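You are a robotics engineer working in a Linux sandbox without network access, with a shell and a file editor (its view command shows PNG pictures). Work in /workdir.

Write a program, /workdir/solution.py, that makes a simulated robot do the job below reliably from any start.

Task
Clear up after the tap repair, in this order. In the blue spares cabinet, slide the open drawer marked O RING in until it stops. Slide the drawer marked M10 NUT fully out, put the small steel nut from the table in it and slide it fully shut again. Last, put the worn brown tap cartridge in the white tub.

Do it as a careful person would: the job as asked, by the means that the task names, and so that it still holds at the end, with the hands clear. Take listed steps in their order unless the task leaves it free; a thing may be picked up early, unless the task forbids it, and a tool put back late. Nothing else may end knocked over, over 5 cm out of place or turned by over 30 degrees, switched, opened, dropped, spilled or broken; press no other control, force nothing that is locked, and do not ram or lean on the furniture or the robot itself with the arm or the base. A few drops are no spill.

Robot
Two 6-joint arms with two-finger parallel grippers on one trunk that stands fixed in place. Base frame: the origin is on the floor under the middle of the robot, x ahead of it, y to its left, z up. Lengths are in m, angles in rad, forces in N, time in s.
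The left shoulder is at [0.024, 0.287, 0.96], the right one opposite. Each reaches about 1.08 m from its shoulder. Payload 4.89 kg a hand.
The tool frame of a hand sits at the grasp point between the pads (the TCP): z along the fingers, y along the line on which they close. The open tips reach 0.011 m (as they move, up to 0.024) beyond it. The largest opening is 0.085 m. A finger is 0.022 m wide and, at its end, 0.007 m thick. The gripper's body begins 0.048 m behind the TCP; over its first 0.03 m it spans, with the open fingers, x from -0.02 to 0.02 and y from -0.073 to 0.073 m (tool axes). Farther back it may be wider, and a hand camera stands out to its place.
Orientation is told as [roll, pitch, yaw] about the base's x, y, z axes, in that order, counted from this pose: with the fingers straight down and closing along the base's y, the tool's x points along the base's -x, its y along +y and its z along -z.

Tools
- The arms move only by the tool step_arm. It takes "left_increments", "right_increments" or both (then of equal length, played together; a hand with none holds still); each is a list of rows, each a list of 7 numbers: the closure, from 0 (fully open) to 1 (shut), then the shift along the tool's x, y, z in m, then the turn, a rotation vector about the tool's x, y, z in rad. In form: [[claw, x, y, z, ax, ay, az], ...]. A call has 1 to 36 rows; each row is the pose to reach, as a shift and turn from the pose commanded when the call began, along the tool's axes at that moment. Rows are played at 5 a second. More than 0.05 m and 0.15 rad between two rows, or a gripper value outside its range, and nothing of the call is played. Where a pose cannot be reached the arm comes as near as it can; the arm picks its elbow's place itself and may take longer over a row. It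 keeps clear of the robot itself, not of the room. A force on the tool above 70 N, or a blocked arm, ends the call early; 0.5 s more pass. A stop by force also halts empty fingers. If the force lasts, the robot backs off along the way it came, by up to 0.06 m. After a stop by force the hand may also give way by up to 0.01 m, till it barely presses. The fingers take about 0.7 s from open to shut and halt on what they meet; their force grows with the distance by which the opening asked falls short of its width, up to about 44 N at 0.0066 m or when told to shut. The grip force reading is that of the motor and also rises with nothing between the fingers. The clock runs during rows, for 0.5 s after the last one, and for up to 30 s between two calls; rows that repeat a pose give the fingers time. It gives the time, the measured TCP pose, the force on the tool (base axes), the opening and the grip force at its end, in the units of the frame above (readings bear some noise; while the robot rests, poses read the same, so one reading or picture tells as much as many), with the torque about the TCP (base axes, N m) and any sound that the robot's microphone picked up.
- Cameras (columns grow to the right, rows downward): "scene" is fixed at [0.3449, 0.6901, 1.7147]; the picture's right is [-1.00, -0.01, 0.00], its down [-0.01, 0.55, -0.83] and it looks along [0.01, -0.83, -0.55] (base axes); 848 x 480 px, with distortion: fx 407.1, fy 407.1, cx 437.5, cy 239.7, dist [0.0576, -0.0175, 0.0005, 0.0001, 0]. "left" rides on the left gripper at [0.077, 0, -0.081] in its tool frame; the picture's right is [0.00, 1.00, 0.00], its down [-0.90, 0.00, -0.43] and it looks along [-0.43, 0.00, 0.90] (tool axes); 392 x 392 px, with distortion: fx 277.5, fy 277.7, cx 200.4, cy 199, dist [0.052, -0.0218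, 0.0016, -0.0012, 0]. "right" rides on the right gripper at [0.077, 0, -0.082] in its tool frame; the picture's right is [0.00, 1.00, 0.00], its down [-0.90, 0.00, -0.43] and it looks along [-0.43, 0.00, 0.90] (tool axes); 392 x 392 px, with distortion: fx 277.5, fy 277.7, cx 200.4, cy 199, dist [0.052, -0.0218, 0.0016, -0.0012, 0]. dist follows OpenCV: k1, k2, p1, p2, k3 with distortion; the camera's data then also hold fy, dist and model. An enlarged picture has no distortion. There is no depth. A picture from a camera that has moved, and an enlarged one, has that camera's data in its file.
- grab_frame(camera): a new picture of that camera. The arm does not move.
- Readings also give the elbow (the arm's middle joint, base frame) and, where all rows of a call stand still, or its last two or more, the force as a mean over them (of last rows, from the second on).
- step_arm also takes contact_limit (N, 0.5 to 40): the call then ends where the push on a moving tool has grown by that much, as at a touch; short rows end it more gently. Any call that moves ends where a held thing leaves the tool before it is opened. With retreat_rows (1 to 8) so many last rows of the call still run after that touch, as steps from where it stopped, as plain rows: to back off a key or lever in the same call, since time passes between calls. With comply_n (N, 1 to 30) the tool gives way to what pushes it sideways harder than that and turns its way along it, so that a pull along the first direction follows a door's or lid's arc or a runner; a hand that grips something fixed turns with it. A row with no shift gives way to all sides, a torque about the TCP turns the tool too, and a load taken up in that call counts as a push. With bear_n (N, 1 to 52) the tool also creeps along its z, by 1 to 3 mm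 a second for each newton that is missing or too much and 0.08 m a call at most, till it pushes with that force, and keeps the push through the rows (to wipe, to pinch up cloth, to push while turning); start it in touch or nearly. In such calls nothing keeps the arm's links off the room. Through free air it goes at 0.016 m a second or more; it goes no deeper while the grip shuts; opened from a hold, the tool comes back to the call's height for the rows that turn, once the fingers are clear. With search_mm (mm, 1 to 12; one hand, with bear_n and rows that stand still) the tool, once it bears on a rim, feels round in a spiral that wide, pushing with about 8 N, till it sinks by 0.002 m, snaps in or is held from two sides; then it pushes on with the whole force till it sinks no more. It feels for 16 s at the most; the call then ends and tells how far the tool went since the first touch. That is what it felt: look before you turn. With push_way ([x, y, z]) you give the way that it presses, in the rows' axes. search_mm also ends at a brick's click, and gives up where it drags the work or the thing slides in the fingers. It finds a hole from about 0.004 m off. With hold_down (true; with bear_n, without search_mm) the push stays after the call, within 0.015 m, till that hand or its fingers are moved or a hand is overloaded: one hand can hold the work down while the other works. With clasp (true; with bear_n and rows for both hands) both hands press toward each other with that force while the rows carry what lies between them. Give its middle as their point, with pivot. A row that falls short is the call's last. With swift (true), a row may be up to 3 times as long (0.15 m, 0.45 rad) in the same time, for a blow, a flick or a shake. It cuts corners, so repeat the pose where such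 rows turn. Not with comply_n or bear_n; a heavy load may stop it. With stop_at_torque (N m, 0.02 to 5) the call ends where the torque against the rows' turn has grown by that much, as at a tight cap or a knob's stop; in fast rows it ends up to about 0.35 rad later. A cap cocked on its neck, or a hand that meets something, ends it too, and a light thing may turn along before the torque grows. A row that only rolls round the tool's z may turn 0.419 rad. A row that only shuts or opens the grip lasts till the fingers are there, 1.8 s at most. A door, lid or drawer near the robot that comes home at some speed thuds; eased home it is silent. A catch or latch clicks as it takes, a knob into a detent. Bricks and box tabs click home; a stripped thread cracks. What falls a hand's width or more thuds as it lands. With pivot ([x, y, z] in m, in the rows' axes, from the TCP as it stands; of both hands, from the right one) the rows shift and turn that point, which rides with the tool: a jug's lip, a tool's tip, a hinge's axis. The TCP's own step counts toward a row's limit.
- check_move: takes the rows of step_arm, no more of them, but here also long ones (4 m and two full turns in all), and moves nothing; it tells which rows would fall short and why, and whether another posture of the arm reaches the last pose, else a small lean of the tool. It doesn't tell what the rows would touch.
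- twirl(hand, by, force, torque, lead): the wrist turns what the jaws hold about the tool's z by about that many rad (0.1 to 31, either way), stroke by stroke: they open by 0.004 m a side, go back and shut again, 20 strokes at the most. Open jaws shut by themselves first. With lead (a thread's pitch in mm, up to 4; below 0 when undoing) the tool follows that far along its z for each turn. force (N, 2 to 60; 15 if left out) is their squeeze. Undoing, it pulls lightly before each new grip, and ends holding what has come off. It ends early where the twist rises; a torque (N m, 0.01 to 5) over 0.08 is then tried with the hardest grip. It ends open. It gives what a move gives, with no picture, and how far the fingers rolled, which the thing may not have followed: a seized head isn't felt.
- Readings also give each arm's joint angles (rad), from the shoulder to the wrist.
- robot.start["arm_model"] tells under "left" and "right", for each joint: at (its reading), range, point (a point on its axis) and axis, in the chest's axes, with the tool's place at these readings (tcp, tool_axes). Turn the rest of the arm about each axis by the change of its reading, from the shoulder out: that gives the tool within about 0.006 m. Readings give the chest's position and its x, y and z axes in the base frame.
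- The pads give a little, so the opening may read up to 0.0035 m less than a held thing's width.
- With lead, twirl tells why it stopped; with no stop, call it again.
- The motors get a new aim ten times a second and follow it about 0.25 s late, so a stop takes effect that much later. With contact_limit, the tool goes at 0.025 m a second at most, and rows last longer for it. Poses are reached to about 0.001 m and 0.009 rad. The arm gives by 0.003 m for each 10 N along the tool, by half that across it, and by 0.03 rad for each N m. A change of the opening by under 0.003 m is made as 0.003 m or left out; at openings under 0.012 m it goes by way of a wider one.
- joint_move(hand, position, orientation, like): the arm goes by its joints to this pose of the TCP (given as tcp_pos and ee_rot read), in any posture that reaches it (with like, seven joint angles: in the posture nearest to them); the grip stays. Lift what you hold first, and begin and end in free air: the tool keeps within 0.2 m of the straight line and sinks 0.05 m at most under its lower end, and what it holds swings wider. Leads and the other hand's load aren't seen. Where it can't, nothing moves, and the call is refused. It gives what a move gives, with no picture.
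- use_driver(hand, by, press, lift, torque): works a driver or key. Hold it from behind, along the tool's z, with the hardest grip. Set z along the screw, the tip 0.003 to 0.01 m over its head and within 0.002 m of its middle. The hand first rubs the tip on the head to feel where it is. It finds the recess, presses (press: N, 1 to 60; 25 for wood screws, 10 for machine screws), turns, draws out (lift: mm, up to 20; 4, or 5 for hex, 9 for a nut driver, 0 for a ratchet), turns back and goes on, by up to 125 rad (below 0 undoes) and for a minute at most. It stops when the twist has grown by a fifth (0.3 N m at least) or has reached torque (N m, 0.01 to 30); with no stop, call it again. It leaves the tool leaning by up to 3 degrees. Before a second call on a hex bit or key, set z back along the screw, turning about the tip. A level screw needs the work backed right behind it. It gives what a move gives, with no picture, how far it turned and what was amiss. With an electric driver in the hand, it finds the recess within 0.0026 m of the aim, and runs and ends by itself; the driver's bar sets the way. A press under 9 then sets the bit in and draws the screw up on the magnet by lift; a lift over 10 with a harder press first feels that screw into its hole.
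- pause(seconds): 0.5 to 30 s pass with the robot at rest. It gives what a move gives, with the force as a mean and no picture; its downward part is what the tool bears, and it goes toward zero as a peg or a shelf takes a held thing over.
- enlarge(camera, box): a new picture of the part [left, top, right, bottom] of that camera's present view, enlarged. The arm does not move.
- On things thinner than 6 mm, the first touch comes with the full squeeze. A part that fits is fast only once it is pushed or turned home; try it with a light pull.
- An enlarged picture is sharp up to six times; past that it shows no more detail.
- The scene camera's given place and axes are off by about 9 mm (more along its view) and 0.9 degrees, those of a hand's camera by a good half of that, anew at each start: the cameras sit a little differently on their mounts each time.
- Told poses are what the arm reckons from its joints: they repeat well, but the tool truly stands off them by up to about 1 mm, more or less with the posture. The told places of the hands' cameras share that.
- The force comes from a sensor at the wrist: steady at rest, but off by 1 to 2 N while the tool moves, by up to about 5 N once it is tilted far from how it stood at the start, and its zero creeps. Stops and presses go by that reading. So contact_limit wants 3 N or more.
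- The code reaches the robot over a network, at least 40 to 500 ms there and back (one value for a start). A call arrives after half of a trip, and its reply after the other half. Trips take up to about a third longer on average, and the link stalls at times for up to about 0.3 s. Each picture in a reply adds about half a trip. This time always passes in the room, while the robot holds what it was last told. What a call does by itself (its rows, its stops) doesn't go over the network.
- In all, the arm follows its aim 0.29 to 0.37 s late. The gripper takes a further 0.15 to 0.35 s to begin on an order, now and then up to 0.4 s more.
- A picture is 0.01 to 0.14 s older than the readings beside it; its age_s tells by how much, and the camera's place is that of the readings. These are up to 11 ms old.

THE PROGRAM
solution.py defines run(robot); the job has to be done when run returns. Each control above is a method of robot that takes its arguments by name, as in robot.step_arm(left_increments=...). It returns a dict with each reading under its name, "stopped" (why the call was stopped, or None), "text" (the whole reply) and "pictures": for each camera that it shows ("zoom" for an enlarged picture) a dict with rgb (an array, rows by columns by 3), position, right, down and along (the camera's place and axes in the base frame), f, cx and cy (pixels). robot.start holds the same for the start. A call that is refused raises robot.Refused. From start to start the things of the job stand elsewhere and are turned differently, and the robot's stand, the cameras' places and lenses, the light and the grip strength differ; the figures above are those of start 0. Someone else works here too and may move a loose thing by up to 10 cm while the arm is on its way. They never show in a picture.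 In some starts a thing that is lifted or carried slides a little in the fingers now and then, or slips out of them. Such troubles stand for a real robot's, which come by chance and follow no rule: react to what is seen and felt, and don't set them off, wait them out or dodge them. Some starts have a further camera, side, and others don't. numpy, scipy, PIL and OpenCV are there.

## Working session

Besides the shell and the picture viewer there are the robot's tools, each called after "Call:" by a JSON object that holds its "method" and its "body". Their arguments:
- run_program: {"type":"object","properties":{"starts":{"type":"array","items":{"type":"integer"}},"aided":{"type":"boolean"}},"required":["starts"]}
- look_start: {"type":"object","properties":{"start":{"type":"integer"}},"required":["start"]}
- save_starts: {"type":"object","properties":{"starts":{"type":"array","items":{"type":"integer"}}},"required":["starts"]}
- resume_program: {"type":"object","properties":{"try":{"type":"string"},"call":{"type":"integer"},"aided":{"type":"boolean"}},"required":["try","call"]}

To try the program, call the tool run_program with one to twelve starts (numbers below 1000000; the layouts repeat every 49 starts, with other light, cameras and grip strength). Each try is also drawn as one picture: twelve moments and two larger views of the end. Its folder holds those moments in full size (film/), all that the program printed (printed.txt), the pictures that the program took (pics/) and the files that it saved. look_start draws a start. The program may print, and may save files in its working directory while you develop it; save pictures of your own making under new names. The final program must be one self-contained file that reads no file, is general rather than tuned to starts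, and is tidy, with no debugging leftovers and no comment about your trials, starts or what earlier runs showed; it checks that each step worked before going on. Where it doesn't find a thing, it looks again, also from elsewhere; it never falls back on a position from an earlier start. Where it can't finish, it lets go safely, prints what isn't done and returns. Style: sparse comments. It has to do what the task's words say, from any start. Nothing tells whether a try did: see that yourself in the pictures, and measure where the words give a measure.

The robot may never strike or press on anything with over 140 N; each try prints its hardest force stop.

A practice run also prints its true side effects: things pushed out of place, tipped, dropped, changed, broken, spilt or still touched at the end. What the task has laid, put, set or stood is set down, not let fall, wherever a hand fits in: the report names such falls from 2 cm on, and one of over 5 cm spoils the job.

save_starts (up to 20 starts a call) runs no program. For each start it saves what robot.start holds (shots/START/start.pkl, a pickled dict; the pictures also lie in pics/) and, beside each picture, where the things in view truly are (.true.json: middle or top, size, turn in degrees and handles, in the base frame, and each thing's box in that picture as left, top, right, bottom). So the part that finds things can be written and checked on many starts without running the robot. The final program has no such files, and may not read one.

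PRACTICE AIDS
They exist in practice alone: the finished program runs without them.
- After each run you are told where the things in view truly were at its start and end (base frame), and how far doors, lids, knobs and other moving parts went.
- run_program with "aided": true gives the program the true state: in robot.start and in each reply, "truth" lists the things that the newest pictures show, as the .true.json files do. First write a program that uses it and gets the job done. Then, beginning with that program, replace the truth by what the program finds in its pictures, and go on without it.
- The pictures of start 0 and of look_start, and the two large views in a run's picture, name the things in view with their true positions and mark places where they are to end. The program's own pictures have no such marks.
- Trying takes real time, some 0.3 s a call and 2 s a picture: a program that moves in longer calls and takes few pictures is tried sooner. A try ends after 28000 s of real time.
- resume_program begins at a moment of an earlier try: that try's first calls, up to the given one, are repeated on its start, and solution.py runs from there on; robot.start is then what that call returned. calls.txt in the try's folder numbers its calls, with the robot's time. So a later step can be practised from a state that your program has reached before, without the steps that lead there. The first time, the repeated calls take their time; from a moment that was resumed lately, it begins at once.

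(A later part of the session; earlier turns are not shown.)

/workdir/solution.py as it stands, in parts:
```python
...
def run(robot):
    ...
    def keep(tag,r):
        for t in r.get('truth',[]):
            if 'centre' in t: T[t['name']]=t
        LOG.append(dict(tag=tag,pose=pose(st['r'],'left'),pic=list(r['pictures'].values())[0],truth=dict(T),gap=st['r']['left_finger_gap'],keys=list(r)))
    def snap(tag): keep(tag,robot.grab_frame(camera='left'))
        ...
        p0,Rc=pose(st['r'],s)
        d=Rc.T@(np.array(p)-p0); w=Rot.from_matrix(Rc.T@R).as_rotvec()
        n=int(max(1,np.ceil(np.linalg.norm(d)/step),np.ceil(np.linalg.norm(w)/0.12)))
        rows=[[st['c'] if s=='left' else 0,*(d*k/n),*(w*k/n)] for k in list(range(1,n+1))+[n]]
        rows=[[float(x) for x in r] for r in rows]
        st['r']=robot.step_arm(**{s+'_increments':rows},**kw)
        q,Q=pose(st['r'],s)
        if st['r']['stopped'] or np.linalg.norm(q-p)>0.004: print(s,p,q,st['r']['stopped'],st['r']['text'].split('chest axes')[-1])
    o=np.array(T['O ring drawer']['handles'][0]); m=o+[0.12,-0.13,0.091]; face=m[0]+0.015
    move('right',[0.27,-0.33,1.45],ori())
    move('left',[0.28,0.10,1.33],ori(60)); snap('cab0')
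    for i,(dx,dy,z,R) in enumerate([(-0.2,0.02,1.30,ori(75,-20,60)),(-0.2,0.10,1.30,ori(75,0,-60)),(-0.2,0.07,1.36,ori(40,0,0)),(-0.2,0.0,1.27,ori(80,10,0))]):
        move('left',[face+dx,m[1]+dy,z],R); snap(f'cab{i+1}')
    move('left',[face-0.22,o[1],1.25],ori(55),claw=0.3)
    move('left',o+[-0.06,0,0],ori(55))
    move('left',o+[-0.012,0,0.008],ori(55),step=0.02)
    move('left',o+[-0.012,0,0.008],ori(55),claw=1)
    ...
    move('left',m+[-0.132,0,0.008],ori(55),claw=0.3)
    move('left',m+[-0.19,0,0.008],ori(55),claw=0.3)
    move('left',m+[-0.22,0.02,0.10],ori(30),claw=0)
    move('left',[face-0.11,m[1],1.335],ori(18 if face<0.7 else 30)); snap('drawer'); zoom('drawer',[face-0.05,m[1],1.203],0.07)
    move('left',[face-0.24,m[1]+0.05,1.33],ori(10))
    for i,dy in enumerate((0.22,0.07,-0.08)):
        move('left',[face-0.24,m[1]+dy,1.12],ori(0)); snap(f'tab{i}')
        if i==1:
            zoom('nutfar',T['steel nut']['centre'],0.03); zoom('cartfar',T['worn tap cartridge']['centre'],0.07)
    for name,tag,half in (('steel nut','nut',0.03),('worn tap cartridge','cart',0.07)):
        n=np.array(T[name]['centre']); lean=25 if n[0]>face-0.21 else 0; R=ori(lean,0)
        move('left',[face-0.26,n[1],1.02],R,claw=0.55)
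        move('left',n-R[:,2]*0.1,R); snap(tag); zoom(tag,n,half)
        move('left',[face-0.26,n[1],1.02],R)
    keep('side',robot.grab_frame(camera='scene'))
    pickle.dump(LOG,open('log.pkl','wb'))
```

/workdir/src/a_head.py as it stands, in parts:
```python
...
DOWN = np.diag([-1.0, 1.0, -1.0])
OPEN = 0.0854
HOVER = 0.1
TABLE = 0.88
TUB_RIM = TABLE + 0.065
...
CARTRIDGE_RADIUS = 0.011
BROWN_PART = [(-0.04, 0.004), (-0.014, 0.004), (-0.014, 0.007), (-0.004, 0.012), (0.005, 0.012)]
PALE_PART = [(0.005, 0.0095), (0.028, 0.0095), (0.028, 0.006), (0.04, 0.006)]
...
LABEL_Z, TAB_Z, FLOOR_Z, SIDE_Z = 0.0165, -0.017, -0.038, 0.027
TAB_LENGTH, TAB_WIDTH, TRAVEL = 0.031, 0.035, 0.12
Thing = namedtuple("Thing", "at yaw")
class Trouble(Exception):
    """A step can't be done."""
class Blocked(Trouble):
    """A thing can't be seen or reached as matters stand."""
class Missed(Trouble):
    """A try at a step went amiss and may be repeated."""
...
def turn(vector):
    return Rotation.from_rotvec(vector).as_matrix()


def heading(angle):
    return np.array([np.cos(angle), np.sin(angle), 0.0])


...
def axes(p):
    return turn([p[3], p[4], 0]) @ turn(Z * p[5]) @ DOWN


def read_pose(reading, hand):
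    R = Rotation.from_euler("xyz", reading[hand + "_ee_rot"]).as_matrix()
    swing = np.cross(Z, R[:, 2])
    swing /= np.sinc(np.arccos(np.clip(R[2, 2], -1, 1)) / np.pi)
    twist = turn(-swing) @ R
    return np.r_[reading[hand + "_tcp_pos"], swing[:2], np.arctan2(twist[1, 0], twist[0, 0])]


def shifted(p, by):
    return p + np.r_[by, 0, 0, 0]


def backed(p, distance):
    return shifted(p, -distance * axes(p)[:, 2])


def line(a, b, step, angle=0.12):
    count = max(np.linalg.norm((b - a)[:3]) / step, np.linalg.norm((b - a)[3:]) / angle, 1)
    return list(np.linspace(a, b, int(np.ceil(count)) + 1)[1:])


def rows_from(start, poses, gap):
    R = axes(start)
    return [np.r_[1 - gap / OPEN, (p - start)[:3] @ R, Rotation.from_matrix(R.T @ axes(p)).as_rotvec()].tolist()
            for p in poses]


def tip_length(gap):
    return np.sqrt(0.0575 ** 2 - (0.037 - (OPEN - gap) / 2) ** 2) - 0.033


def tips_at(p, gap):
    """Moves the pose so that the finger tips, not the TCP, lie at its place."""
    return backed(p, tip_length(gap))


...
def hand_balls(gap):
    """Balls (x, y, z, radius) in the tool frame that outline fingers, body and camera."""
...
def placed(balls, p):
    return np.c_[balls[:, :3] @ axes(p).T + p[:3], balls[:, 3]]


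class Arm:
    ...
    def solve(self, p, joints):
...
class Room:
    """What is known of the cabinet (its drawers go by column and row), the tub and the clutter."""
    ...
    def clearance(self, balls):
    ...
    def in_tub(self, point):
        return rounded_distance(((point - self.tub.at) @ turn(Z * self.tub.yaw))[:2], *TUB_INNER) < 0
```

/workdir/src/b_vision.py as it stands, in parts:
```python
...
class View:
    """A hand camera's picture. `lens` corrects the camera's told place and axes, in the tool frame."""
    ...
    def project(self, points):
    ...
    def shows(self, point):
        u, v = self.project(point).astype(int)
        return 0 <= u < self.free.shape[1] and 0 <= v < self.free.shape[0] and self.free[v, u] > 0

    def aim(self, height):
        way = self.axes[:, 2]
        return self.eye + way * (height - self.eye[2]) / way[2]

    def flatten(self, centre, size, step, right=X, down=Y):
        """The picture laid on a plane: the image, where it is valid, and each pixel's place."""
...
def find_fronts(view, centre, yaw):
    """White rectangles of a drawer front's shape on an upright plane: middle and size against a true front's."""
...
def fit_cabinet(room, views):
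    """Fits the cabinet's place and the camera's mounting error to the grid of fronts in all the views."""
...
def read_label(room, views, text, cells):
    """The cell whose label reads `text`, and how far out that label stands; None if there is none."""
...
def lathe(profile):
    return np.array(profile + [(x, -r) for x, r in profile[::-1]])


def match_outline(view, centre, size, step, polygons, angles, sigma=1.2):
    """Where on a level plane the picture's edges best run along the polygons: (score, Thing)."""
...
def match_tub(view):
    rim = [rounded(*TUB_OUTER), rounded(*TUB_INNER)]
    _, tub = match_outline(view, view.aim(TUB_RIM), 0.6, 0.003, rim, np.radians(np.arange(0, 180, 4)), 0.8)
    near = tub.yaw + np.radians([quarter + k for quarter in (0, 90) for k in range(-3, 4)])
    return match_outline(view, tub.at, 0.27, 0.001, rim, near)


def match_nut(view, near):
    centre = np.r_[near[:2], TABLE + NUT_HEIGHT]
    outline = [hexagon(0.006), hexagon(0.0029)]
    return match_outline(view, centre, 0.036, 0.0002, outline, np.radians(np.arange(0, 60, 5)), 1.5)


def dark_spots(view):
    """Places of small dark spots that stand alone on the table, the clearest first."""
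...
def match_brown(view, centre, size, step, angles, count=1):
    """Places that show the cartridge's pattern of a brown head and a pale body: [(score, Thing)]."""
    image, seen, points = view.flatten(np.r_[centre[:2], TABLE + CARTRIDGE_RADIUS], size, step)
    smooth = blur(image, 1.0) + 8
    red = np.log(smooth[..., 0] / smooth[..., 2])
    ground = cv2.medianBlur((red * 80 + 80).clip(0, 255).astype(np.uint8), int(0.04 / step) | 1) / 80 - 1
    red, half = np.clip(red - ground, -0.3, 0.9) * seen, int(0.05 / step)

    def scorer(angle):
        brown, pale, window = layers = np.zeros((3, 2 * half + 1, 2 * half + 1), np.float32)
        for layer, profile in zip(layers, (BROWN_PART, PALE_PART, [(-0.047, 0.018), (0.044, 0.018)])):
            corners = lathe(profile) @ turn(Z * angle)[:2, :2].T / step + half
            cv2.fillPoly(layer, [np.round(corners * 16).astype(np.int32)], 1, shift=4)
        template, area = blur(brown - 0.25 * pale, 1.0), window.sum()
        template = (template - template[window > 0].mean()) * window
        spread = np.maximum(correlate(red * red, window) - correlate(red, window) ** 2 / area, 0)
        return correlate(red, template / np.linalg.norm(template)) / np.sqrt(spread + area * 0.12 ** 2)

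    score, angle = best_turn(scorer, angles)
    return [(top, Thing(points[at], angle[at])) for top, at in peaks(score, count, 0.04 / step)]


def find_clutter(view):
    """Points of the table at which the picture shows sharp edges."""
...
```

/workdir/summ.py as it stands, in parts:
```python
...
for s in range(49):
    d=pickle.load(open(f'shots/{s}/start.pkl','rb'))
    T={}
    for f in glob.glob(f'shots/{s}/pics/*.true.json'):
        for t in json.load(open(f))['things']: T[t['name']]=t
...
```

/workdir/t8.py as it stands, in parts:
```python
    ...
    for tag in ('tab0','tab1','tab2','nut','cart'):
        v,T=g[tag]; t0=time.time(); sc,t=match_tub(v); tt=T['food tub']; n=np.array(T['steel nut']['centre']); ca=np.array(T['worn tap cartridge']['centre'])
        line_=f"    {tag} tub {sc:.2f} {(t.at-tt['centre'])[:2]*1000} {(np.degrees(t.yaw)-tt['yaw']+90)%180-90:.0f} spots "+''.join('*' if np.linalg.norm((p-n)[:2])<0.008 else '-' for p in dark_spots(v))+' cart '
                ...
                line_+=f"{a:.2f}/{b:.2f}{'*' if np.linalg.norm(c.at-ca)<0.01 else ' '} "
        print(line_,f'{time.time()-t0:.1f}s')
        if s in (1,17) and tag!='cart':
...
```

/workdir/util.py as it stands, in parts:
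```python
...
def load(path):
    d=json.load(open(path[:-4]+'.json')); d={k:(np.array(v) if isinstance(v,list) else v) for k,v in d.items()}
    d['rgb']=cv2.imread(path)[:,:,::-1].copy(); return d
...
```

View /workdir/v/a.png

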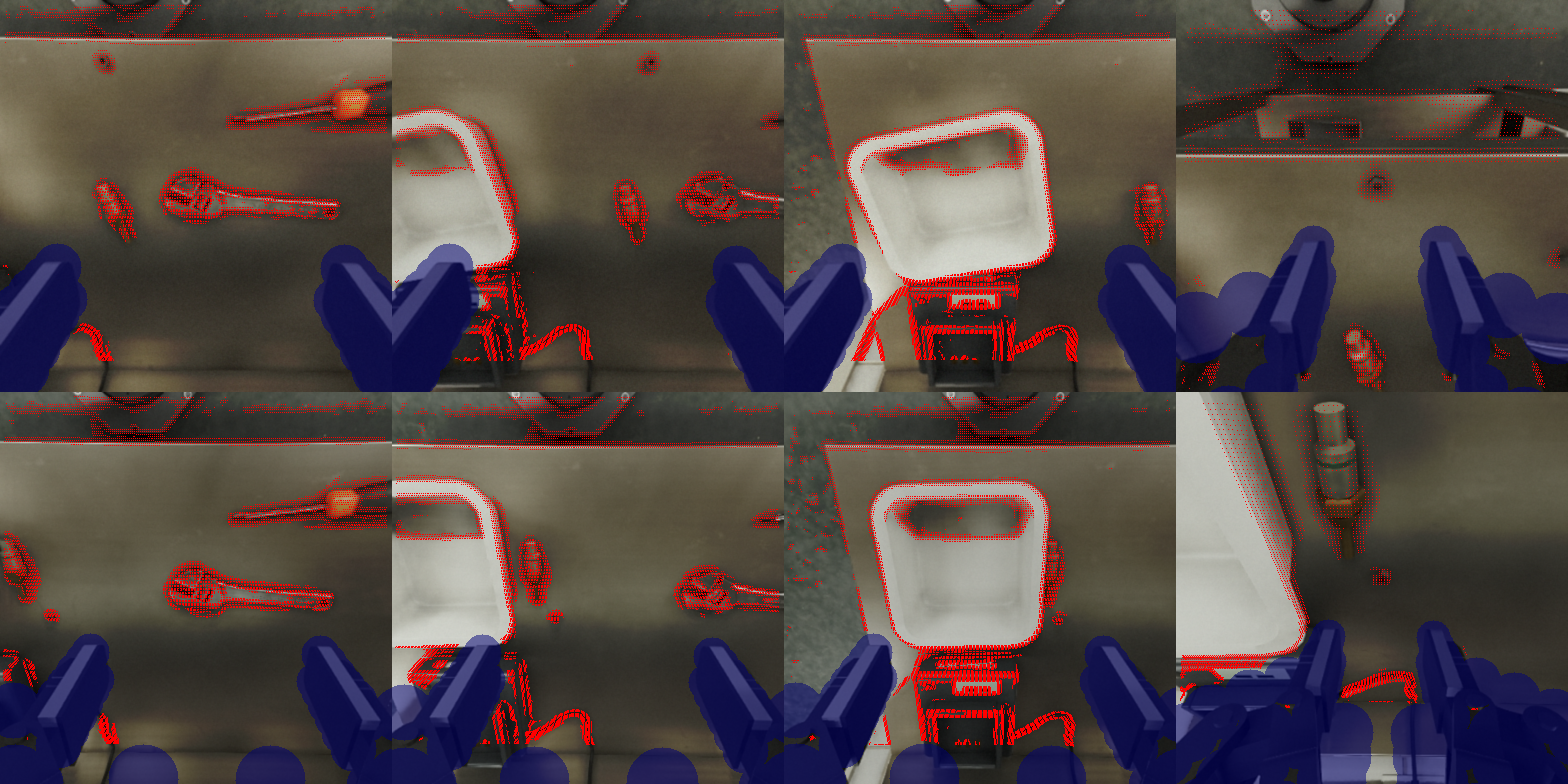

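```bash
cd /workdir; cat >> src/b_vision.py <<'E'
def sight_nut(hand, view, near):
    for at in near + dark_spots(view):
        score, nut = match_nut(hand.zoom(view, at, 0.025), at) if view.shows(at) else (0, None)
        if score > 0.56:
            return nut
    return None


def pale_against_brown(view, thing):
    image, _, _ = view.flatten(thing.at, (0.05, 0.01), 0.001, heading(thing.yaw), heading(thing.yaw + np.pi / 2))
    return image[:, 34:].mean() / (image[:, 17:28].mean() + 1)


def sight_cartridge(hand, view, near):
    for score, guess in match_brown(view, view.aim(TABLE), 0.6, 0.002, np.radians(np.arange(0, 360, 10)), 3):
        if score < 0.42 or pale_against_brown(view, guess) < 0.7:
            continue
        close = hand.zoom(view, guess.at, 0.065)
        (score, thing), = match_brown(close, guess.at, 0.12, 0.0006, guess.yaw + np.radians(np.arange(-14, 15, 2)))
        shape, _ = match_outline(close, thing.at, 0.1, 0.0004, [lathe(BROWN_PART + PALE_PART)], [thing.yaw], 2)
        if score > 0.55 and shape > 0.35 and pale_against_brown(close, thing) > 0.8:
            return thing
    return None


E
cat > src/c_job.py <<'E'
# ---- Ways to grip: the pose has the finger tips on the table; `width` is the thing's between the fingers ----

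Grip = namedtuple("Grip", "cost pose gap width")


def nut_grips(nut):
    for yaw, lean in product(range(-120, 121, 10), (0, 5, -5, 10, -10, 16, -16, 24, -24)):
        off_flats = abs((yaw - np.degrees(nut.yaw) + 30) % 60 - 30)
        ahead = np.clip(lean * 0.0005, -0.005, 0.005) * heading(np.radians(yaw))
        at = np.r_[nut.at[:2], TABLE + 0.011 * np.sin(np.radians(abs(lean)))] + ahead
        yield Grip(abs(lean) + off_flats / 15, tips_at(pose(at, yaw, lean, yaw), 0.028), 0.028, 0.0105)


def cartridge_grips(cartridge):
    middle = np.r_[cartridge.at[:2], TABLE + CARTRIDGE_RADIUS]
    for quarter, lean, skew in product(range(4), (0, 8, -8, 16, -16, 25, -25, 34, -34), (0, 12, -12)):
        yaw = (np.degrees(cartridge.yaw) + 90 * quarter + skew + 180) % 360 - 180
        lengthwise = quarter % 2
        if abs(yaw) > 150 or lengthwise and skew:
            continue
        gap, width = (OPEN, 0.078) if lengthwise else (0.038, 0.021)
        depth = (CARTRIDGE_RADIUS - 0.011 * np.sin(np.radians(abs(lean)))) / np.cos(np.radians(lean))
        at = middle if lengthwise else middle + 0.004 * heading(cartridge.yaw)
        p = backed(pose(at, yaw, lean, yaw), -depth)
        yield Grip(abs(lean) + abs(skew) + 60 * lengthwise, tips_at(p, gap), gap, width)


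Kind = namedtuple("Kind", "name sight grips radius spare")
NUT = Kind("the nut", sight_nut, nut_grips, 0.013, 0.0005)
CARTRIDGE = Kind("the cartridge", sight_cartridge, cartridge_grips, 0.046, 0.002)


# ---- The left hand: moves, touches and pictures ----

class Hand:
    def __init__(self, robot):
        self.robot, self.reading, self.arm = robot, robot.start, Arm(robot.start)
        self.room, self.lens, self.asked, self.held = None, np.zeros(6), OPEN, None

    @property
    def pose(self):
        return read_pose(self.reading, "left")

    @property
    def gap(self):
        return self.reading["left_finger_gap"]

    def look(self):
        return View(self.robot.grab_frame(camera="left")["pictures"]["left"], self.pose, self.gap, self.lens)

    def zoom(self, view, point, radius):
        half = np.clip(radius * view.focal[0] / np.linalg.norm(point - view.eye), 33, 150)
        middle = np.clip(view.project(point), half, np.array(view.free.shape[::-1]) - half)
        picture = self.robot.enlarge(camera="left", box=np.r_[middle - half, middle + half].tolist())
        return View(picture["pictures"]["zoom"], self.pose, self.gap, self.lens)

    def play(self, poses, **options):
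        """Runs through the poses; tells whether something stopped the hand."""
        for first in range(0, len(poses), 24):
            part = poses[first:first + 24]
            rows = rows_from(self.pose, part + part[-1:], self.asked)
            self.reading = self.robot.step_arm(left_increments=rows, **options)
            if self.held and self.gap < 0.004:
                self.held = None
                raise Missed("it slipped out of the fingers")
            if self.reading["stopped"]:
                return True
        return False

    def move(self, *goals):
        stops, step = [self.pose, *goals], 0.025 if self.held else 0.04
        if self.play([p for a, b in zip(stops, stops[1:]) for p in line(a, b, step)]):
            raise Missed("a move was stopped: " + self.reading["stopped"])
        if np.abs((self.pose - goals[-1]) * [1, 1, 1, 0.1, 0.1, 0.1]).max() > 0.005:
            raise Missed("the arm fell short of a pose")

    def feel(self, goal, step, force, **options):
        return self.play(line(self.pose, goal, step), contact_limit=force, **options)

    def fingers(self, gap):
        self.asked = gap
        self.play([self.pose])

    def descend(self, goal, slack):
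        """Goes along the fingers until it touches; gives the height over the goal there (-inf with no touch)."""
        touched = self.feel(backed(goal, slack), 0.005, 6) or self.feel(shifted(goal, -0.007 * Z), 0.001, 4)
        return self.pose[2] - goal[2] if touched else -np.inf

    def passable(self, stops, gap, margin):
        joints, hand = np.array(self.reading["left_joint angles"])[Arm.JOINTS], hand_balls(gap)
        margin = min(margin, self.room.clearance(np.r_[placed(hand, stops[0]), self.arm.balls(joints)]) - 0.001)
        for a, b in zip(stops, stops[1:]):
            for p in line(a, b, 0.012):
                joints = self.arm.solve(p, joints)
                if joints is None or self.room.clearance(np.r_[placed(hand, p), self.arm.balls(joints)]) < margin:
                    return False
        return True

    def route(self, goal, gap, then=None):
        """Stops on a free way to the goal, from which `then` can be reached in turn; None if there is none."""
        here, margin = self.pose, 0.008 if then is None else 0.003
        lane = self.room.origin[0] - TRAVEL - 0.1
        out, back = (shifted(p, X * min(0, lane - p[0])) for p in (here, goal))
        upright = pose([lane - 0.02, (here[1] + goal[1]) / 2, TABLE + 0.22], np.degrees(here[5] + goal[5]) / 2)
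        for way in ([goal], [out, back, goal], [out, upright, back, goal]):
            stops = way if then is None else way + [then]
            if self.passable([here] + stops, gap, margin):
                check = self.robot.check_move(left_increments=rows_from(here, stops, gap))
                if not check.get("left hand would fall short"):
                    return way
        return None

    def travel(self, goal, gap):
        way = self.route(goal, gap)
        if way:
            self.asked = gap
            self.move(*way)
        return bool(way)

    def choose(self, grips):
        """The best of the grips that hand and arm can get to along the fingers, and the way to its hover pose."""
        rated, balls = [], {}
        for grip in grips:
            hand = balls.setdefault(grip.gap, hand_balls(grip.gap))
            room = min(self.room.clearance(placed(hand, backed(grip.pose, d))) for d in (0, 0.03, 0.06, HOVER))
            if room > 0.003:
                cost = grip.cost + 1500 * max(0, 0.012 - room) + abs(grip.pose[5] - self.pose[5]) + abs(grip.pose[5])
                rated.append(grip._replace(cost=cost))
        joints = np.array(self.reading["left_joint angles"])[Arm.JOINTS]
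        for grip in sorted(rated, key=lambda grip: grip.cost):
            hover = backed(grip.pose, HOVER)
            ends = [self.arm.solve(p, joints) for p in (grip.pose, hover)]
            if all(end is not None and self.room.clearance(self.arm.balls(end)) > 0.006 for end in ends):
                way = self.route(hover, grip.gap, grip.pose)
                if way:
                    return grip, way
        return None, None


# ---- The job ----

class Job:
    def __init__(self, robot):
        self.robot, self.hand = robot, Hand(robot)
        self.room, self.drawers, self.table_views = None, {}, []

    def park_right_arm(self):
        start = read_pose(self.robot.start, "right")
        rows = rows_from(start, line(start, pose([0.27, -0.33, 1.45]), 0.04), OPEN)
        if self.robot.step_arm(right_increments=rows)["stopped"]:
            raise Trouble("the right arm can't be moved aside")

    def find_cabinet(self):
        hand = self.hand
        for y, z, yaw in ((0.1, 1.33, 0), (0.18, 1.38, -15), (0.05, 1.28, 0), (0.15, 1.33, 20), (0.15, 1.33, -35)):
            hand.play(line(hand.pose, pose([0.27, y, z], yaw, 58, yaw), 0.04))
            hand.lens = np.zeros(6)
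            views = [hand.look()]
            eye = views[0].eye
            fronts = np.array([eye + (at - eye) / size for at, size in find_fronts(views[0], eye + 0.45 * X, 0)])
            if len(fronts) < 3:
                continue
            middle = np.median(fronts, 0)
            self.room = hand.room = Room(fronts[np.linalg.norm((fronts - middle) * [3, 1, 1], axis=1).argmin()])
            for dy, dz, yaw, lean, toward in ((-0.04, 0.03, -80, 70, -20), (0.04, 0.03, 60, 66, 0),
                                              (0, 0.09, 0, 40, 0), (-0.05, 0, -10, 55, -10)):
                hand.play(line(hand.pose, pose(middle + [-0.21, dy, dz], yaw, lean, toward), 0.04))
                views.append(hand.look())
            lens = fit_cabinet(self.room, views)
            if lens is None:
                continue
            hand.lens = lens
            low, high = np.min(self.room.cells, 0), np.max(self.room.cells, 0)
            cells = list(product(*map(range, low - 1, high + 2)))
            labels = {text: read_label(self.room, views, text, cells) for text in ("O RING", "M10 NUT")}
            if all(labels.values()):
                self.drawers = {text: cell for text, (cell, _) in labels.items()}
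                self.room.out = {cell: out for cell, out in labels.values() if out > 0.015}
                return
        raise Trouble("the drawers marked O RING and M10 NUT weren't found")

    def facing(self, cell, x, z):
        yaw = np.degrees(self.room.yaw)
        return pose(self.room.at(cell, x, 0, z), yaw, 55, yaw)

    def inward(self, p):
        """How far the hand stands beyond the pose, the way the drawers shut."""
        return (self.hand.pose - p)[:3] @ heading(self.room.yaw)

    def shut(self, text):
        hand, cell, gap = self.hand, self.drawers[text], 0.014
        way = heading(self.room.yaw)
        home = tips_at(self.facing(cell, -0.0063, 0.008), gap)  # the tips' upper edge on the shut front
        for force in (12, 20, 30):
            if not hand.travel(shifted(home, -way * (self.room.out.get(cell, 0) + 0.045)), gap):
                raise Trouble(f"the {text} drawer can't be reached")
            stopped = (hand.feel(shifted(home, -0.012 * way), 0.005, force)
                       or hand.feel(shifted(home, 0.01 * way), 0.0015, force))
            self.room.out[cell] = max(0, -self.inward(home))
            hand.move(shifted(hand.pose, -0.06 * way))
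            if stopped and self.room.out[cell] < 0.004:
                del self.room.out[cell]
                return
        raise Trouble(f"the {text} drawer doesn't go fully in")

    def pull_out(self, text):
        hand, cell, gap = self.hand, self.drawers[text], 0.06
        way, shut = heading(self.room.yaw), self.facing(cell, -0.03, TAB_Z + 0.008)
        for force in (12, 18, 25):
            tab = shifted(shut, -way * self.room.out.get(cell, 0))
            if not hand.travel(shifted(tab, -0.05 * way), gap):
                raise Trouble(f"the {text} drawer can't be reached")
            at_end = False
            if not hand.feel(tab, 0.005, 8):
                hand.fingers(0)
                if abs(hand.gap - TAB_WIDTH) < 0.007:
                    stopped = (hand.feel(shifted(shut, -way * (TRAVEL - 0.012)), 0.005, force, comply_n=6)
                               or hand.feel(shifted(shut, -way * (TRAVEL + 0.03)), 0.0015, force, comply_n=6))
                    self.room.out[cell] = min(TRAVEL, -self.inward(shut))
                    at_end = stopped and hand.gap > TAB_WIDTH - 0.007 and self.room.out[cell] > TRAVEL - 0.005
                hand.fingers(gap)
            hand.move(shifted(hand.pose, -0.045 * way))
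            if at_end:
                return
        raise Trouble(f"the {text} drawer doesn't come fully out")

    def look_at_table(self):
        view = self.hand.look()
        score, tub = match_tub(view)
        if score > 0.45:
            self.room.tub = tub
        self.table_views = self.table_views[-3:] + [(view, find_clutter(view))]
        return view, score > 0.45

    def viewpoints(self, first):
        """Looks the table over from one place after another, beginning at the one nearest to y = `first`."""
        face = self.room.origin[0]
        for x, z, yaw, lean, ys in ((-0.24, 0.24, 0, 0, (-0.08, 0.08, 0.24)), (-0.13, 0.19, 80, 8, (-0.15, 0.05)),
                                    (-0.13, 0.19, -80, 8, (0.05, 0.25)), (-0.26, 0.19, 80, 0, (-0.15, 0.1)),
                                    (-0.26, 0.19, -80, 0, (0, 0.2)), (-0.14, 0.13, 0, 25, (-0.12, 0.05, 0.22))):
            for y in sorted(ys, key=lambda y: abs(y - first)):
                gap = self.hand.asked if self.hand.held else OPEN
                if self.hand.travel(pose([face + x, y, TABLE + z], yaw, lean), gap):
                    yield self.look_at_table()

    def find_tub(self):
        if not any(whole for _, whole in self.viewpoints(self.room.tub.at[1] if self.room.tub else 0)):
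            raise Blocked("the tub wasn't found")

    def find(self, kind, first=0.08):
        for view, _ in self.viewpoints(first):
            thing = kind.sight(self.hand, view, [])
            if thing:
                return thing
        raise Blocked(kind.name + " wasn't found")

    def clutter_distance(self, points, but, radius):
        clutter = np.concatenate([edges for _, edges in self.table_views])
        return cKDTree(clutter[np.linalg.norm(clutter - but[:2], axis=1) > radius]).query(points[..., :2])[0]

    def best_grip(self, kind, thing):
        grips = list(kind.grips(thing))
        pads = np.array([placed(hand_balls(grip.gap)[:4], grip.pose) for grip in grips])
        crowding = np.maximum(0, 0.012 - self.clutter_distance(pads, thing.at, kind.radius).min(1))
        return self.hand.choose(grip._replace(cost=grip.cost + 800 * c) for grip, c in zip(grips, crowding))

    def pick(self, kind, thing):
        hand, settled = self.hand, False
        for _ in range(5):
            grip, way = self.best_grip(kind, thing)
            if not grip:
                raise Blocked(kind.name + " can't be reached")
            hand.asked = grip.gap
            hand.move(*way)
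            if settled:
                break
            seen = kind.sight(hand, self.look_at_table()[0], [thing.at])
            if not seen:
                self.find_tub()
                seen = self.find(kind, thing.at[1])
            settled, thing = np.linalg.norm(seen.at - thing.at) < 0.006, seen
        else:
            raise Missed(kind.name + " keeps moving")
        if abs(hand.descend(grip.pose, 0.008)) > 0.0035 + self.floor_rise(thing.at):
            hand.move(way[-1])
            raise Missed("the fingers didn't get down beside " + kind.name)
        hand.move(shifted(hand.pose, Z * (tip_length(grip.width) - tip_length(grip.gap) + kind.spare)))
        hand.fingers(0)
        if not -0.0065 < hand.gap - grip.width < 0.005:
            hand.fingers(grip.gap)
            hand.move(way[-1])
            raise Missed("the fingers didn't close on " + kind.name)
        hand.held = grip._replace(pose=hand.pose - np.r_[thing.at[:2], TABLE, 0, 0, 0], gap=hand.gap)
        hand.move(way[-1])
        return thing

    def floor_rise(self, point):
        return 0.004 if self.room.in_tub(point) else 0.0

    def placings(self, spot, cost=0.0):
        """Poses that set the held thing down on the spot: turned any way, and level unless that can't be."""
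        held = self.hand.held
        for angle, level in product(np.radians(np.arange(-165, 181, 15)), (1, 0.5, 0)):
            R, tilt = turn(Z * angle), np.degrees(np.linalg.norm(held.pose[3:5])) * (1 - level)
            p = np.r_[spot + R @ (held.pose[:3] * [level, level, 1]), level * R[:2, :2] @ held.pose[3:5],
                      held.pose[5] + angle]
            if abs(p[5]) < 2.4 and (level == 1 or tilt > 2):
                yield held._replace(cost=cost + tilt, pose=p)

    def set_down(self, grip, slack):
        """From the hover pose: lowers the held thing until it is borne, lets go and draws back."""
        hand, hover = self.hand, self.hand.pose
        if not -0.007 < hand.descend(grip.pose, slack) < slack:
            hand.move(hover)
            raise Missed("nothing firm was felt at the height where the thing should come to rest")
        hand.held = None
        hand.fingers(min(OPEN, max(0.02, hand.gap + 0.012)))
        hand.move(hover)

    def set_aside(self, near):
        """Lays the held thing on a clear part of the table, well out from the cabinet."""
        spots = np.array([(self.room.origin[0] - x, y, TABLE)
                          for x in (0.225, 0.245, 0.265) for y in np.arange(-0.1, 0.27, 0.02)])
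        spots = spots[[any(view.shows(spot) for view, _ in self.table_views) and not self.room.in_tub(spot)
                       for spot in spots]]
        free = np.minimum(self.clutter_distance(spots, near, 0), [self.room.clearance(np.r_[spot, 0.015][None])
                                                                  for spot in spots])
        cost = -1000 * np.minimum(free, 0.06) + 20 * np.linalg.norm(spots - near, axis=1)
        grip, way = self.hand.choose(p for k in cost.argsort()[:4] for p in self.placings(spots[k], cost[k]))
        if not grip:
            raise Trouble("there is no clear place on the table")
        self.hand.move(*way)
        self.set_down(grip, 0.015)

    def upright_with_drawer_out(self, nut):
        before = self.room.out
        self.room.out = {**before, self.drawers["M10 NUT"]: TRAVEL}
        grip, _ = self.best_grip(NUT, nut)
        self.room.out = before
        return grip is not None and np.linalg.norm(grip.pose[3:5]) < np.radians(11)

    def nut_into_drawer(self):
        hand, cell = self.hand, self.drawers["M10 NUT"]
        if not hand.held:
            try:
                self.find_tub()
                nut = self.find(NUT)
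                if cell not in self.room.out:
                    if not self.upright_with_drawer_out(nut):
                        self.set_aside(self.pick(NUT, nut).at)
                        nut = self.find(NUT, hand.pose[1])
                    self.pull_out("M10 NUT")
                self.pick(NUT, nut)
            except Blocked as trouble:
                if cell not in self.room.out:
                    raise
                self.shut("M10 NUT")
                raise Missed(f"{trouble} with the drawer out")
        grips, yaw = [], np.degrees(self.room.yaw)
        for x, lean, toward in product((0.041, 0.046, 0.051), range(14, 35, 4), range(-30, 1, 10)):
            at = self.room.at(cell, -x, -0.03 * np.sin(np.radians(lean)) * np.sin(np.radians(-toward)),
                              FLOOR_Z + 0.011 * np.sin(np.radians(lean)))
            grips.append(hand.held._replace(cost=lean / 5 - toward / 10 + 300 * x,
                                            pose=tips_at(pose(at, yaw, lean, yaw + toward), hand.gap)))
        grip, way = hand.choose(grip._replace(pose=shifted(grip.pose, 0.008 * Z), gap=0.02) for grip in grips)
        if not grip:
            raise Trouble("the hand can't get into the drawer")
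        hand.move(*way)
        self.set_down(grip._replace(pose=shifted(grip.pose, -0.008 * Z)), 0.013)

    def cartridge_into_tub(self):
        hand = self.hand
        if not hand.held:
            self.find_tub()
            cartridge = self.find(CARTRIDGE)
            if self.room.in_tub(cartridge.at):
                return
            cartridge = self.pick(CARTRIDGE, cartridge)
            if hand.held.width > 0.05:
                self.set_aside(cartridge.at)
                self.pick(CARTRIDGE, self.find(CARTRIDGE, hand.pose[1]))
        for _ in range(4):
            tub = self.room.tub
            grip, way = hand.choose(p._replace(gap=min(OPEN, p.gap + 0.012))
                                    for p in self.placings(np.r_[tub.at[:2], TABLE]))
            if not grip:
                raise Trouble("the hand can't get into the tub")
            hand.move(*way)
            if not self.tub_in_place(tub):
                continue
            self.set_down(grip, 0.02)
            break
        else:
            raise Missed("the tub keeps moving")
        self.find_tub()
        if not self.room.in_tub(self.find(CARTRIDGE, self.room.tub.at[1]).at):
            raise Missed("the cartridge isn't in the tub")

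    def tub_in_place(self, tub):
        score, seen = match_tub(self.hand.look())
        if score > 0.3 and np.linalg.norm(seen.at - tub.at) < 0.008:
            return True
        hover = self.hand.pose
        self.find_tub()
        return np.linalg.norm(self.room.tub.at - tub.at) < 0.005 and self.hand.travel(hover, 0)

    def withdraw(self):
        hand = self.hand
        if hand.held:
            self.set_aside(hand.pose[:3])
        if self.room:
            hand.travel(pose([self.room.origin[0] - 0.25, 0.15, TABLE + 0.3]), OPEN)


def repeat(step, tries=6):
    for left in reversed(range(tries)):
        try:
            return step()
        except Missed as miss:
            if not left:
                raise
            print("Trying again:", miss)


def run(robot):
    job = Job(robot)
    steps = [("moving the right arm aside", job.park_right_arm),
             ("finding the drawers", job.find_cabinet),
             ("sliding the O RING drawer in", lambda: job.shut("O RING")),
             ("putting the nut in the pulled-out M10 NUT drawer", job.nut_into_drawer),
             ("shutting the M10 NUT drawer", lambda: job.shut("M10 NUT")),
             ("putting the cartridge in the tub", job.cartridge_into_tub)]
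    try:
        while steps:
            repeat(steps[0][1])
            steps.pop(0)
    except (Trouble, robot.Refused) as trouble:
        print(f"Stopped, because {trouble}. Not done: {'; '.join(name for name, _ in steps)}.")
    try:
        repeat(job.withdraw, 2)
    except (Trouble, robot.Refused) as trouble:
        print(f"The hand isn't drawn back, because {trouble}.")
E
cat > src/z_debug.py <<'E'


# ---- dev hooks ----
import time as _time, pickle as _pickle
np.set_printoptions(precision=4, suppress=True, linewidth=160)
_LOG = []
def _wrap(owner, name, show):
    g = globals(); f = getattr(owner, name) if owner else g[name]
    def w(*a, **k):
        r = f(*a, **k)
        s = show(r, *a, **k)
        if s: print(s)
        return r
    setattr(owner, name, w) if owner else g.__setitem__(name, w)
def _p(p): return f"{p[:3]} {np.degrees(p[3:]).round(0)}"
def _t(h): return f"[{h.reading['t']:.0f}]"
def _th(t): return f"{t.at[:2]} {np.degrees(t.yaw):.0f}" if t else None
_wrap(Hand, 'feel', lambda r, h, goal, step, force, **k: f"{_t(h)} feel {r} err {((h.pose-goal)[:3]*1000).round(1)} F {h.reading['left_wrist_force']} gap {h.gap} {(h.reading['stopped'] or '')[:60]}")
_wrap(Hand, 'descend', lambda r, h, *a: f"{_t(h)} descend {r*1000:.1f}")
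_wrap(Hand, 'fingers', lambda r, h, g: f"{_t(h)} fingers {g:.3f} -> {h.gap}")
_wrap(Hand, 'choose', lambda r, h, g: f"{_t(h)} choose " + (f"{_p(r[0].pose)} gap {r[0].gap} cost {r[0].cost:.1f} via {len(r[1])}" if r[0] else "NONE"))
_wrap(Hand, 'travel', lambda r, h, goal, gap: None if r else f"{_t(h)} no way to {_p(goal)}")
_wrap(Hand, 'play', lambda r, h, poses, **k: (f"{_t(h)} SOUND/STOP {h.reading.get('sound') or h.reading.get('sounds') or ''} {h.reading['stopped']}" if (r and not k) or 'thud' in h.reading['text'] else None) or (f"{_t(h)} short {_p(h.pose-poses[-1])}" if not r and np.abs(h.pose-poses[-1])[:3].max()>0.003 else None))
def _keep(r, h, *a):
    _LOG.append(r); return None
_wrap(Hand, 'look', _keep); _wrap(Hand, 'zoom', _keep)
_wrap(None, 'fit_cabinet', lambda r, room, views: f"cabinet {room.origin} yaw {np.degrees(room.yaw):.2f} cells {len(room.cells)} lens {r}")
_wrap(None, 'read_label', lambda r, room, v, text, c: f"label {text} {r} {room.at(r[0]) if r else ''}")
_wrap(None, 'match_tub', lambda r, v: f"  #{len(_LOG)-1} tub {r[0]:.2f} {_th(r[1])}")
_wrap(None, 'match_nut', lambda r, *a: f"  #{len(_LOG)-1} nut {r[0]:.2f} {_th(r[1])}")
_wrap(None, 'match_brown', lambda r, v, *a: f"  #{len(_LOG)-1} brown " + ' | '.join(f"{s:.2f} {_th(t)} pale {pale_against_brown(v,t):.2f}" for s, t in r if s > 0.4))
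_wrap(None, 'match_outline', lambda r, v, c, size, *a: f"    shape {r[0]:.2f}" if size == 0.1 else None)
for _n in ('shut', 'pull_out', 'set_aside', 'upright_with_drawer_out', 'nut_into_drawer', 'cartridge_into_tub'):
    _wrap(Job, _n, lambda r, j, *a, _n=_n: f"{_t(j.hand)} == {_n} {r} out {j.room.out}")
_run = run
def run(robot):
    try:
        _run(robot)
    finally:
        _pickle.dump([dict(v.__dict__) for v in _LOG], open('views.pkl', 'wb'))
E
cat > build.sh <<'E'
cat src/a_head.py src/b_vision.py src/c_job.py > lib.py
if [ "$1" = final ]; then cp lib.py solution.py; else cat lib.py src/z_debug.py > solution.py; fi
python3 -c "import solution" && wc -l lib.py
E
sh build.sh
cat > t9.py <<'E'
from lib import *
import pickle, json, glob, time, sys
np.set_printoptions(precision=3,suppress=True,linewidth=170)
class Fake:
    def __init__(s,d): s.start=d
    def check_move(s,**k): return {}
def put(h,p):
    q=np.array(h.reading['left_joint angles'])[Arm.JOINTS]
    for k in line(h.pose,p,0.03):
        q=h.arm.solve(k,q); assert q is not None
    h.reading=dict(h.reading,left_tcp_pos=p[:3],left_ee_rot=Rotation.from_matrix(axes(p)@DOWN).as_euler('xyz')); h.reading['left_joint angles']=np.insert(q,2,0)
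def f(g,w): return f"l{np.degrees(np.linalg.norm(g.pose[3:5])):.0f} y{np.degrees(g.pose[5]):.0f} g{g.gap*1000:.0f} c{g.cost:.0f} v{len(w)}" if g else 'NONE'
for s in (map(int,sys.argv[1:]) if sys.argv[1:] else range(49)):
    d=pickle.load(open(f'shots/{s}/start.pkl','rb')); T={}
    for fn in glob.glob(f'shots/{s}/pics/*.true.json'):
        for t in json.load(open(fn))['things']:
            if 'centre' in t: T[t['name']]=t
    if 'steel nut' not in T: continue
    th=lambda n,z,a=0: Thing(np.r_[T[n]['centre'][:2],z],np.radians(T[n]['yaw']+a))
    j=Job(Fake(d)); h=j.hand; t0=time.time()
    j.room=h.room=Room(np.array(T['O ring drawer']['handles'][0])+[0.138,-0.13,0.108]); j.room.cells=[(0,-1),(0,0)]
    j.drawers={'M10 NUT':(0,0)}; j.room.tub=th('food tub',TUB_RIM); j.table_views=[(None,np.array([[5.,5.]]))]
    home=pose([j.room.origin[0]-0.24,0.08,1.12]); put(h,home)
    nut=th('steel nut',0.885,30); out=f'{s:2d} shut '+f(*j.best_grip(NUT,nut))
    j.room.out={(0,0):0.12}; g,w=j.best_grip(NUT,nut); out+=' | open '+f(g,w)
    put(h,backed(g.pose,HOVER) if g else home)
    grips=[]
    for x, lean, toward in product((0.041, 0.046, 0.051), range(14, 35, 4), range(-30, 1, 10)):
        at = j.room.at((0,0), -x, -0.03 * np.sin(np.radians(lean)) * np.sin(np.radians(-toward)), FLOOR_Z + 0.008+0.011 * np.sin(np.radians(lean)))
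        grips.append(Grip(lean / 5 - toward / 10 + 300 * x,tips_at(pose(at, 0, lean, toward), 0.01),0.02,0))
    g,w=h.choose(grips); out+=' | put '+f(g,w)+(f' {np.degrees(g.pose[3:5]).round()} {g.pose[0]-j.room.origin[0]:.3f}' if g else '')
    j.room.out={}; put(h,home); c=th('worn tap cartridge',0.891); g,w=j.best_grip(CARTRIDGE,c); out+=' | cart '+f(g,w)
    if g:
        put(h,w[-1]); h.held=g._replace(pose=g.pose-np.r_[c.at[:2],TABLE-0.003,0,0,0],gap=g.width+0.01)
        out+=' | tub '+f(*h.choose(j.placings(np.r_[j.room.tub.at[:2],TABLE])))
    print(out,f'{time.time()-t0:.1f}s')
E
python3 t9.py
```

```text
918 lib.py
 0 shut l0 y10 g28 c1 v1 | open l0 y10 g28 c1 v1 | put l14 y0 g20 c23 v3 [  0. -14.] -0.057 | cart l0 y-77 g38 c3 v1 | tub l0 y-62 g31 c1 v1 1.1s
 1 shut l0 y20 g28 c1 v1 | open l0 y20 g28 c1 v1 | put l14 y0 g20 c23 v3 [  0. -14.] -0.057 | cart l0 y17 g38 c1 v1 | tub l0 y2 g31 c0 v1 1.0s
 2 shut l0 y0 g28 c0 v1 | open l5 y50 g28 c7 v1 | put l14 y0 g20 c24 v3 [  0. -14.] -0.057 | cart l0 y-32 g38 c1 v1 | tub l0 y-2 g31 c1 v1 1.1s
 3 shut l0 y20 g28 c1 v1 | open l0 y20 g28 c1 v1 | put l14 y0 g20 c23 v3 [  0. -14.] -0.057 | cart l0 y-50 g38 c2 v1 | tub l0 y-20 g31 c1 v1 1.1s
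 4 shut l0 y20 g28 c1 v1 | open l0 y20 g28 c1 v1 | put l14 y0 g20 c23 v3 [  0. -14.] -0.057 | cart l34 y-81 g38 c52 v1 | tub l34 y-81 g31 c8 v1 1.1s
 5 shut l0 y-10 g28 c1 v1 | open l0 y-10 g28 c1 v1 | put l14 y0 g20 c23 v3 [  0. -14.] -0.057 | cart l16 y13 g38 c26 v1 | tub l16 y-32 g31 c1 v1 1.0s
 6 shut l0 y0 g28 c0 v1 | open l0 y0 g28 c0 v1 | put l14 y0 g20 c23 v3 [  0. -14.] -0.057 | cart l0 y80 g38 c3 v1 | tub l0 y35 g31 c1 v1 1.0s
 7 shut l0 y0 g28 c0 v1 | open l0 y0 g28 c0 v1 | put l14 y0 g20 c23 v3 [  0. -14.] -0.057 | cart l0 y3 g38 c0 v1 | tub l0 y-12 g31 c0 v1 1.0s
 8 shut l0 y0 g28 c0 v1 | open l0 y0 g28 c0 v1 | put l14 y0 g20 c23 v3 [  0. -14.] -0.057 | cart l0 y61 g38 c2 v1 | tub l0 y1 g31 c1 v1 1.0s
 9 shut l0 y0 g28 c0 v1 | open l0 y0 g28 c0 v1 | put l14 y0 g20 c23 v3 [  0. -14.] -0.057 | cart l0 y-73 g38 c3 v1 | tub l0 y-73 g31 c1 v1 1.0s
10 shut l0 y20 g28 c1 v1 | open l0 y20 g28 c1 v1 | put l14 y0 g20 c23 v3 [  0. -14.] -0.057 | cart l0 y-58 g38 c2 v1 | tub l0 y-58 g31 c1 v1 1.0s
11 shut l0 y-10 g28 c1 v1 | open l5 y-10 g28 c6 v1 | put l14 y0 g20 c23 v3 [  0. -14.] -0.057 | cart l0 y40 g38 c1 v1 | tub l0 y55 g31 c1 v1 1.1s
12 shut l0 y-80 g28 c4 v1 | open l0 y-80 g28 c4 v1 | put l14 y0 g20 c25 v3 [  0. -14.] -0.057 | cart l0 y-82 g38 c3 v1 | tub l0 y-82 g31 c1 v1 1.0s
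13 shut l0 y-30 g28 c1 v1 | open l0 y-30 g28 c1 v1 | put l14 y0 g20 c24 v3 [  0. -14.] -0.057 | cart l0 y13 g38 c0 v1 | tub l0 y13 g31 c0 v1 1.0s
14 shut l0 y-10 g28 c12 v1 | open NONE | put l14 y0 g20 c23 v3 [  0. -14.] -0.057 | cart l0 y-83 g38 c3 v1 | tub l0 y-83 g31 c1 v1 0.9s
15 shut l0 y-80 g28 c3 v1 | open l16 y-80 g28 c19 v1 | put l14 y0 g20 c25 v3 [  0. -14.] -0.057 | cart l0 y40 g38 c1 v1 | tub l0 y10 g31 c1 v1 1.2s
16 shut l0 y-20 g28 c1 v1 | open l5 y-20 g28 c6 v1 | put l14 y0 g20 c23 v3 [  0. -14.] -0.057 | cart l0 y-87 g85 c63 v1 | tub l0 y33 g88 c15 v1 1.1s
17 shut l0 y50 g28 c2 v1 | open l24 y-60 g28 c26 v1 | put l14 y0 g20 c24 v3 [  0. -14.] -0.057 | cart l16 y-89 g85 c89 v1 | tub NONE 1.2s
18 shut l0 y-30 g28 c1 v1 | open l0 y-30 g28 c1 v1 | put l14 y0 g20 c24 v3 [  0. -14.] -0.057 | cart l0 y37 g38 c1 v1 | tub l0 y37 g31 c1 v1 1.0s
19 shut l16 y10 g28 c27 v1 | open l16 y10 g28 c27 v1 | put l14 y0 g20 c23 v3 [  0. -14.] -0.057 | cart l0 y-20 g38 c1 v1 | tub l0 y10 g31 c1 v1 1.0s
20 shut l0 y50 g28 c3 v1 | open l16 y-40 g28 c18 v1 | put l14 y0 g20 c24 v3 [  0. -14.] -0.057 | cart l0 y19 g38 c3 v1 | tub l0 y4 g31 c0 v1 1.2s
21 shut l0 y-20 g28 c1 v1 | open l10 y-20 g28 c11 v1 | put l14 y0 g20 c23 v3 [  0. -14.] -0.057 | cart l0 y77 g38 c3 v1 | tub l0 y32 g31 c1 v1 1.1s
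22 shut l0 y-20 g28 c1 v1 | open l0 y-20 g28 c1 v1 | put l14 y0 g20 c23 v3 [  0. -14.] -0.057 | cart l0 y-29 g38 c1 v1 | tub l0 y-29 g31 c1 v1 1.0s
23 shut l0 y-80 g28 c3 v1 | open l0 y-80 g28 c3 v1 | put l14 y0 g20 c25 v3 [  0. -14.] -0.057 | cart l0 y61 g38 c6 v1 | tub l0 y1 g31 c1 v1 1.0s
24 shut l0 y0 g28 c0 v1 | open l0 y0 g28 c0 v1 | put l14 y0 g20 c23 v3 [  0. -14.] -0.057 | cart l0 y15 g38 c1 v1 | tub l0 y0 g31 c0 v1 1.0s
25 shut l0 y-10 g28 c1 v1 | open l5 y-10 g28 c6 v1 | put l14 y0 g20 c23 v3 [  0. -14.] -0.057 | cart l8 y39 g38 c12 v1 | tub l8 y9 g31 c1 v1 1.1s
26 shut l0 y20 g28 c1 v1 | open l0 y20 g28 c1 v1 | put l14 y0 g20 c23 v3 [  0. -14.] -0.057 | cart l0 y-19 g38 c1 v1 | tub l0 y-4 g31 c0 v1 1.0s
27 shut l0 y0 g28 c0 v1 | open l0 y0 g28 c0 v1 | put l14 y0 g20 c23 v3 [  0. -14.] -0.057 | cart l8 y-21 g38 c9 v1 | tub l8 y-21 g31 c0 v1 1.1s
28 shut l0 y-10 g28 c0 v1 | open l0 y-10 g28 c0 v1 | put l14 y0 g20 c23 v3 [  0. -14.] -0.057 | cart l0 y-42 g38 c1 v1 | tub l0 y-42 g31 c1 v1 1.0s
29 shut l0 y-10 g28 c1 v1 | open l5 y-10 g28 c6 v1 | put l14 y0 g20 c23 v3 [  0. -14.] -0.057 | cart l0 y33 g38 c1 v1 | tub l0 y33 g31 c1 v1 1.1s
30 shut l0 y20 g28 c1 v1 | open l0 y20 g28 c1 v1 | put l14 y0 g20 c23 v3 [  0. -14.] -0.057 | cart l0 y-47 g38 c2 v1 | tub l0 y-2 g31 c1 v1 1.0s
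31 shut l0 y10 g28 c1 v1 | open l0 y10 g28 c1 v1 | put l14 y0 g20 c23 v3 [  0. -14.] -0.057 | cart l0 y66 g38 c2 v1 | tub l0 y6 g31 c1 v1 1.0s
32 shut l0 y-10 g28 c0 v1 | open l0 y-10 g28 c0 v1 | put l14 y0 g20 c23 v3 [  0. -14.] -0.057 | cart l25 y-49 g38 c40 v1 | tub l25 y-4 g31 c2 v1 1.0s
33 shut l0 y-20 g28 c1 v1 | open l0 y-20 g28 c1 v1 | put l14 y0 g20 c23 v3 [  0. -14.] -0.057 | cart l0 y20 g38 c8 v1 | tub l0 y50 g31 c1 v1 1.0s
34 shut l0 y10 g28 c0 v1 | open l10 y-50 g28 c12 v1 | put l14 y0 g20 c24 v3 [  0. -14.] -0.057 | cart l0 y66 g38 c4 v1 | tub l0 y36 g31 c1 v1 1.1s
35 shut l0 y0 g28 c0 v1 | open l0 y0 g28 c0 v1 | put l14 y0 g20 c23 v3 [  0. -14.] -0.057 | cart l0 y13 g38 c0 v1 | tub l0 y13 g31 c2 v1 1.0s
36 shut l0 y80 g28 c3 v1 | open l5 y-90 g28 c8 v1 | put l14 y0 g20 c25 v3 [  0. -14.] -0.057 | cart l0 y-63 g38 c2 v1 | tub l0 y-33 g31 c1 v1 1.1s
38 shut l0 y0 g28 c0 v1 | open l0 y0 g28 c0 v1 | put l14 y0 g20 c23 v3 [  0. -14.] -0.057 | cart l0 y15 g38 c1 v1 | tub l0 y30 g31 c1 v1 1.0s
39 shut l0 y-20 g28 c1 v1 | open l0 y-20 g28 c1 v1 | put l14 y0 g20 c23 v3 [  0. -14.] -0.057 | cart l0 y-19 g38 c12 v1 | tub l0 y-19 g31 c0 v1 1.0s
40 shut l0 y0 g28 c0 v1 | open l0 y0 g28 c0 v1 | put l26 y0 g20 c29 v3 [  0. -26.] -0.057 | cart l0 y15 g38 c1 v1 | tub l0 y0 g31 c1 v1 1.0s
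41 shut l10 y90 g28 c27 v1 | open l24 y-90 g28 c37 v1 | put l14 y0 g20 c25 v3 [  0. -14.] -0.057 | cart l0 y70 g38 c2 v1 | tub l0 y10 g31 c1 v1 1.0s
42 shut l0 y50 g28 c2 v1 | open l0 y50 g28 c2 v1 | put l14 y0 g20 c24 v3 [  0. -14.] -0.057 | cart l0 y29 g38 c1 v1 | tub l0 y14 g31 c1 v1 1.0s
43 shut l16 y-90 g28 c28 v1 | open l16 y-90 g28 c28 v1 | put l26 y0 g20 c31 v3 [  0. -26.] -0.057 | cart l0 y-12 g38 c0 v1 | tub l0 y-12 g31 c0 v1 1.0s
44 shut l0 y-90 g28 c14 v1 | open l24 y-80 g28 c32 v1 | put l14 y0 g20 c25 v3 [  0. -14.] -0.057 | cart l0 y76 g38 c3 v1 | tub l0 y1 g31 c1 v1 1.2s
45 shut l0 y0 g28 c0 v1 | open l0 y0 g28 c0 v1 | put l14 y0 g20 c23 v3 [  0. -14.] -0.057 | cart l25 y79 g38 c32 v1 | tub l25 y79 g31 c12 v1 1.1s
46 shut l0 y-10 g28 c1 v1 | open l0 y-10 g28 c1 v1 | put l14 y0 g20 c23 v3 [  0. -14.] -0.057 | cart l25 y13 g38 c36 v1 | tub l25 y58 g31 c8 v1 1.1s
47 shut l0 y-10 g28 c0 v1 | open l0 y-10 g28 c0 v1 | put l14 y0 g20 c23 v3 [  0. -14.] -0.057 | cart l0 y-2 g38 c0 v1 | tub l0 y-17 g31 c1 v1 1.0s
48 shut l0 y20 g28 c1 v1 | open l0 y20 g28 c1 v1 | put l14 y0 g20 c23 v3 [  0. -14.] -0.057 | cart l0 y-45 g38 c2 v1 | tub l0 y-30 g31 c1 v1 1.0s
```

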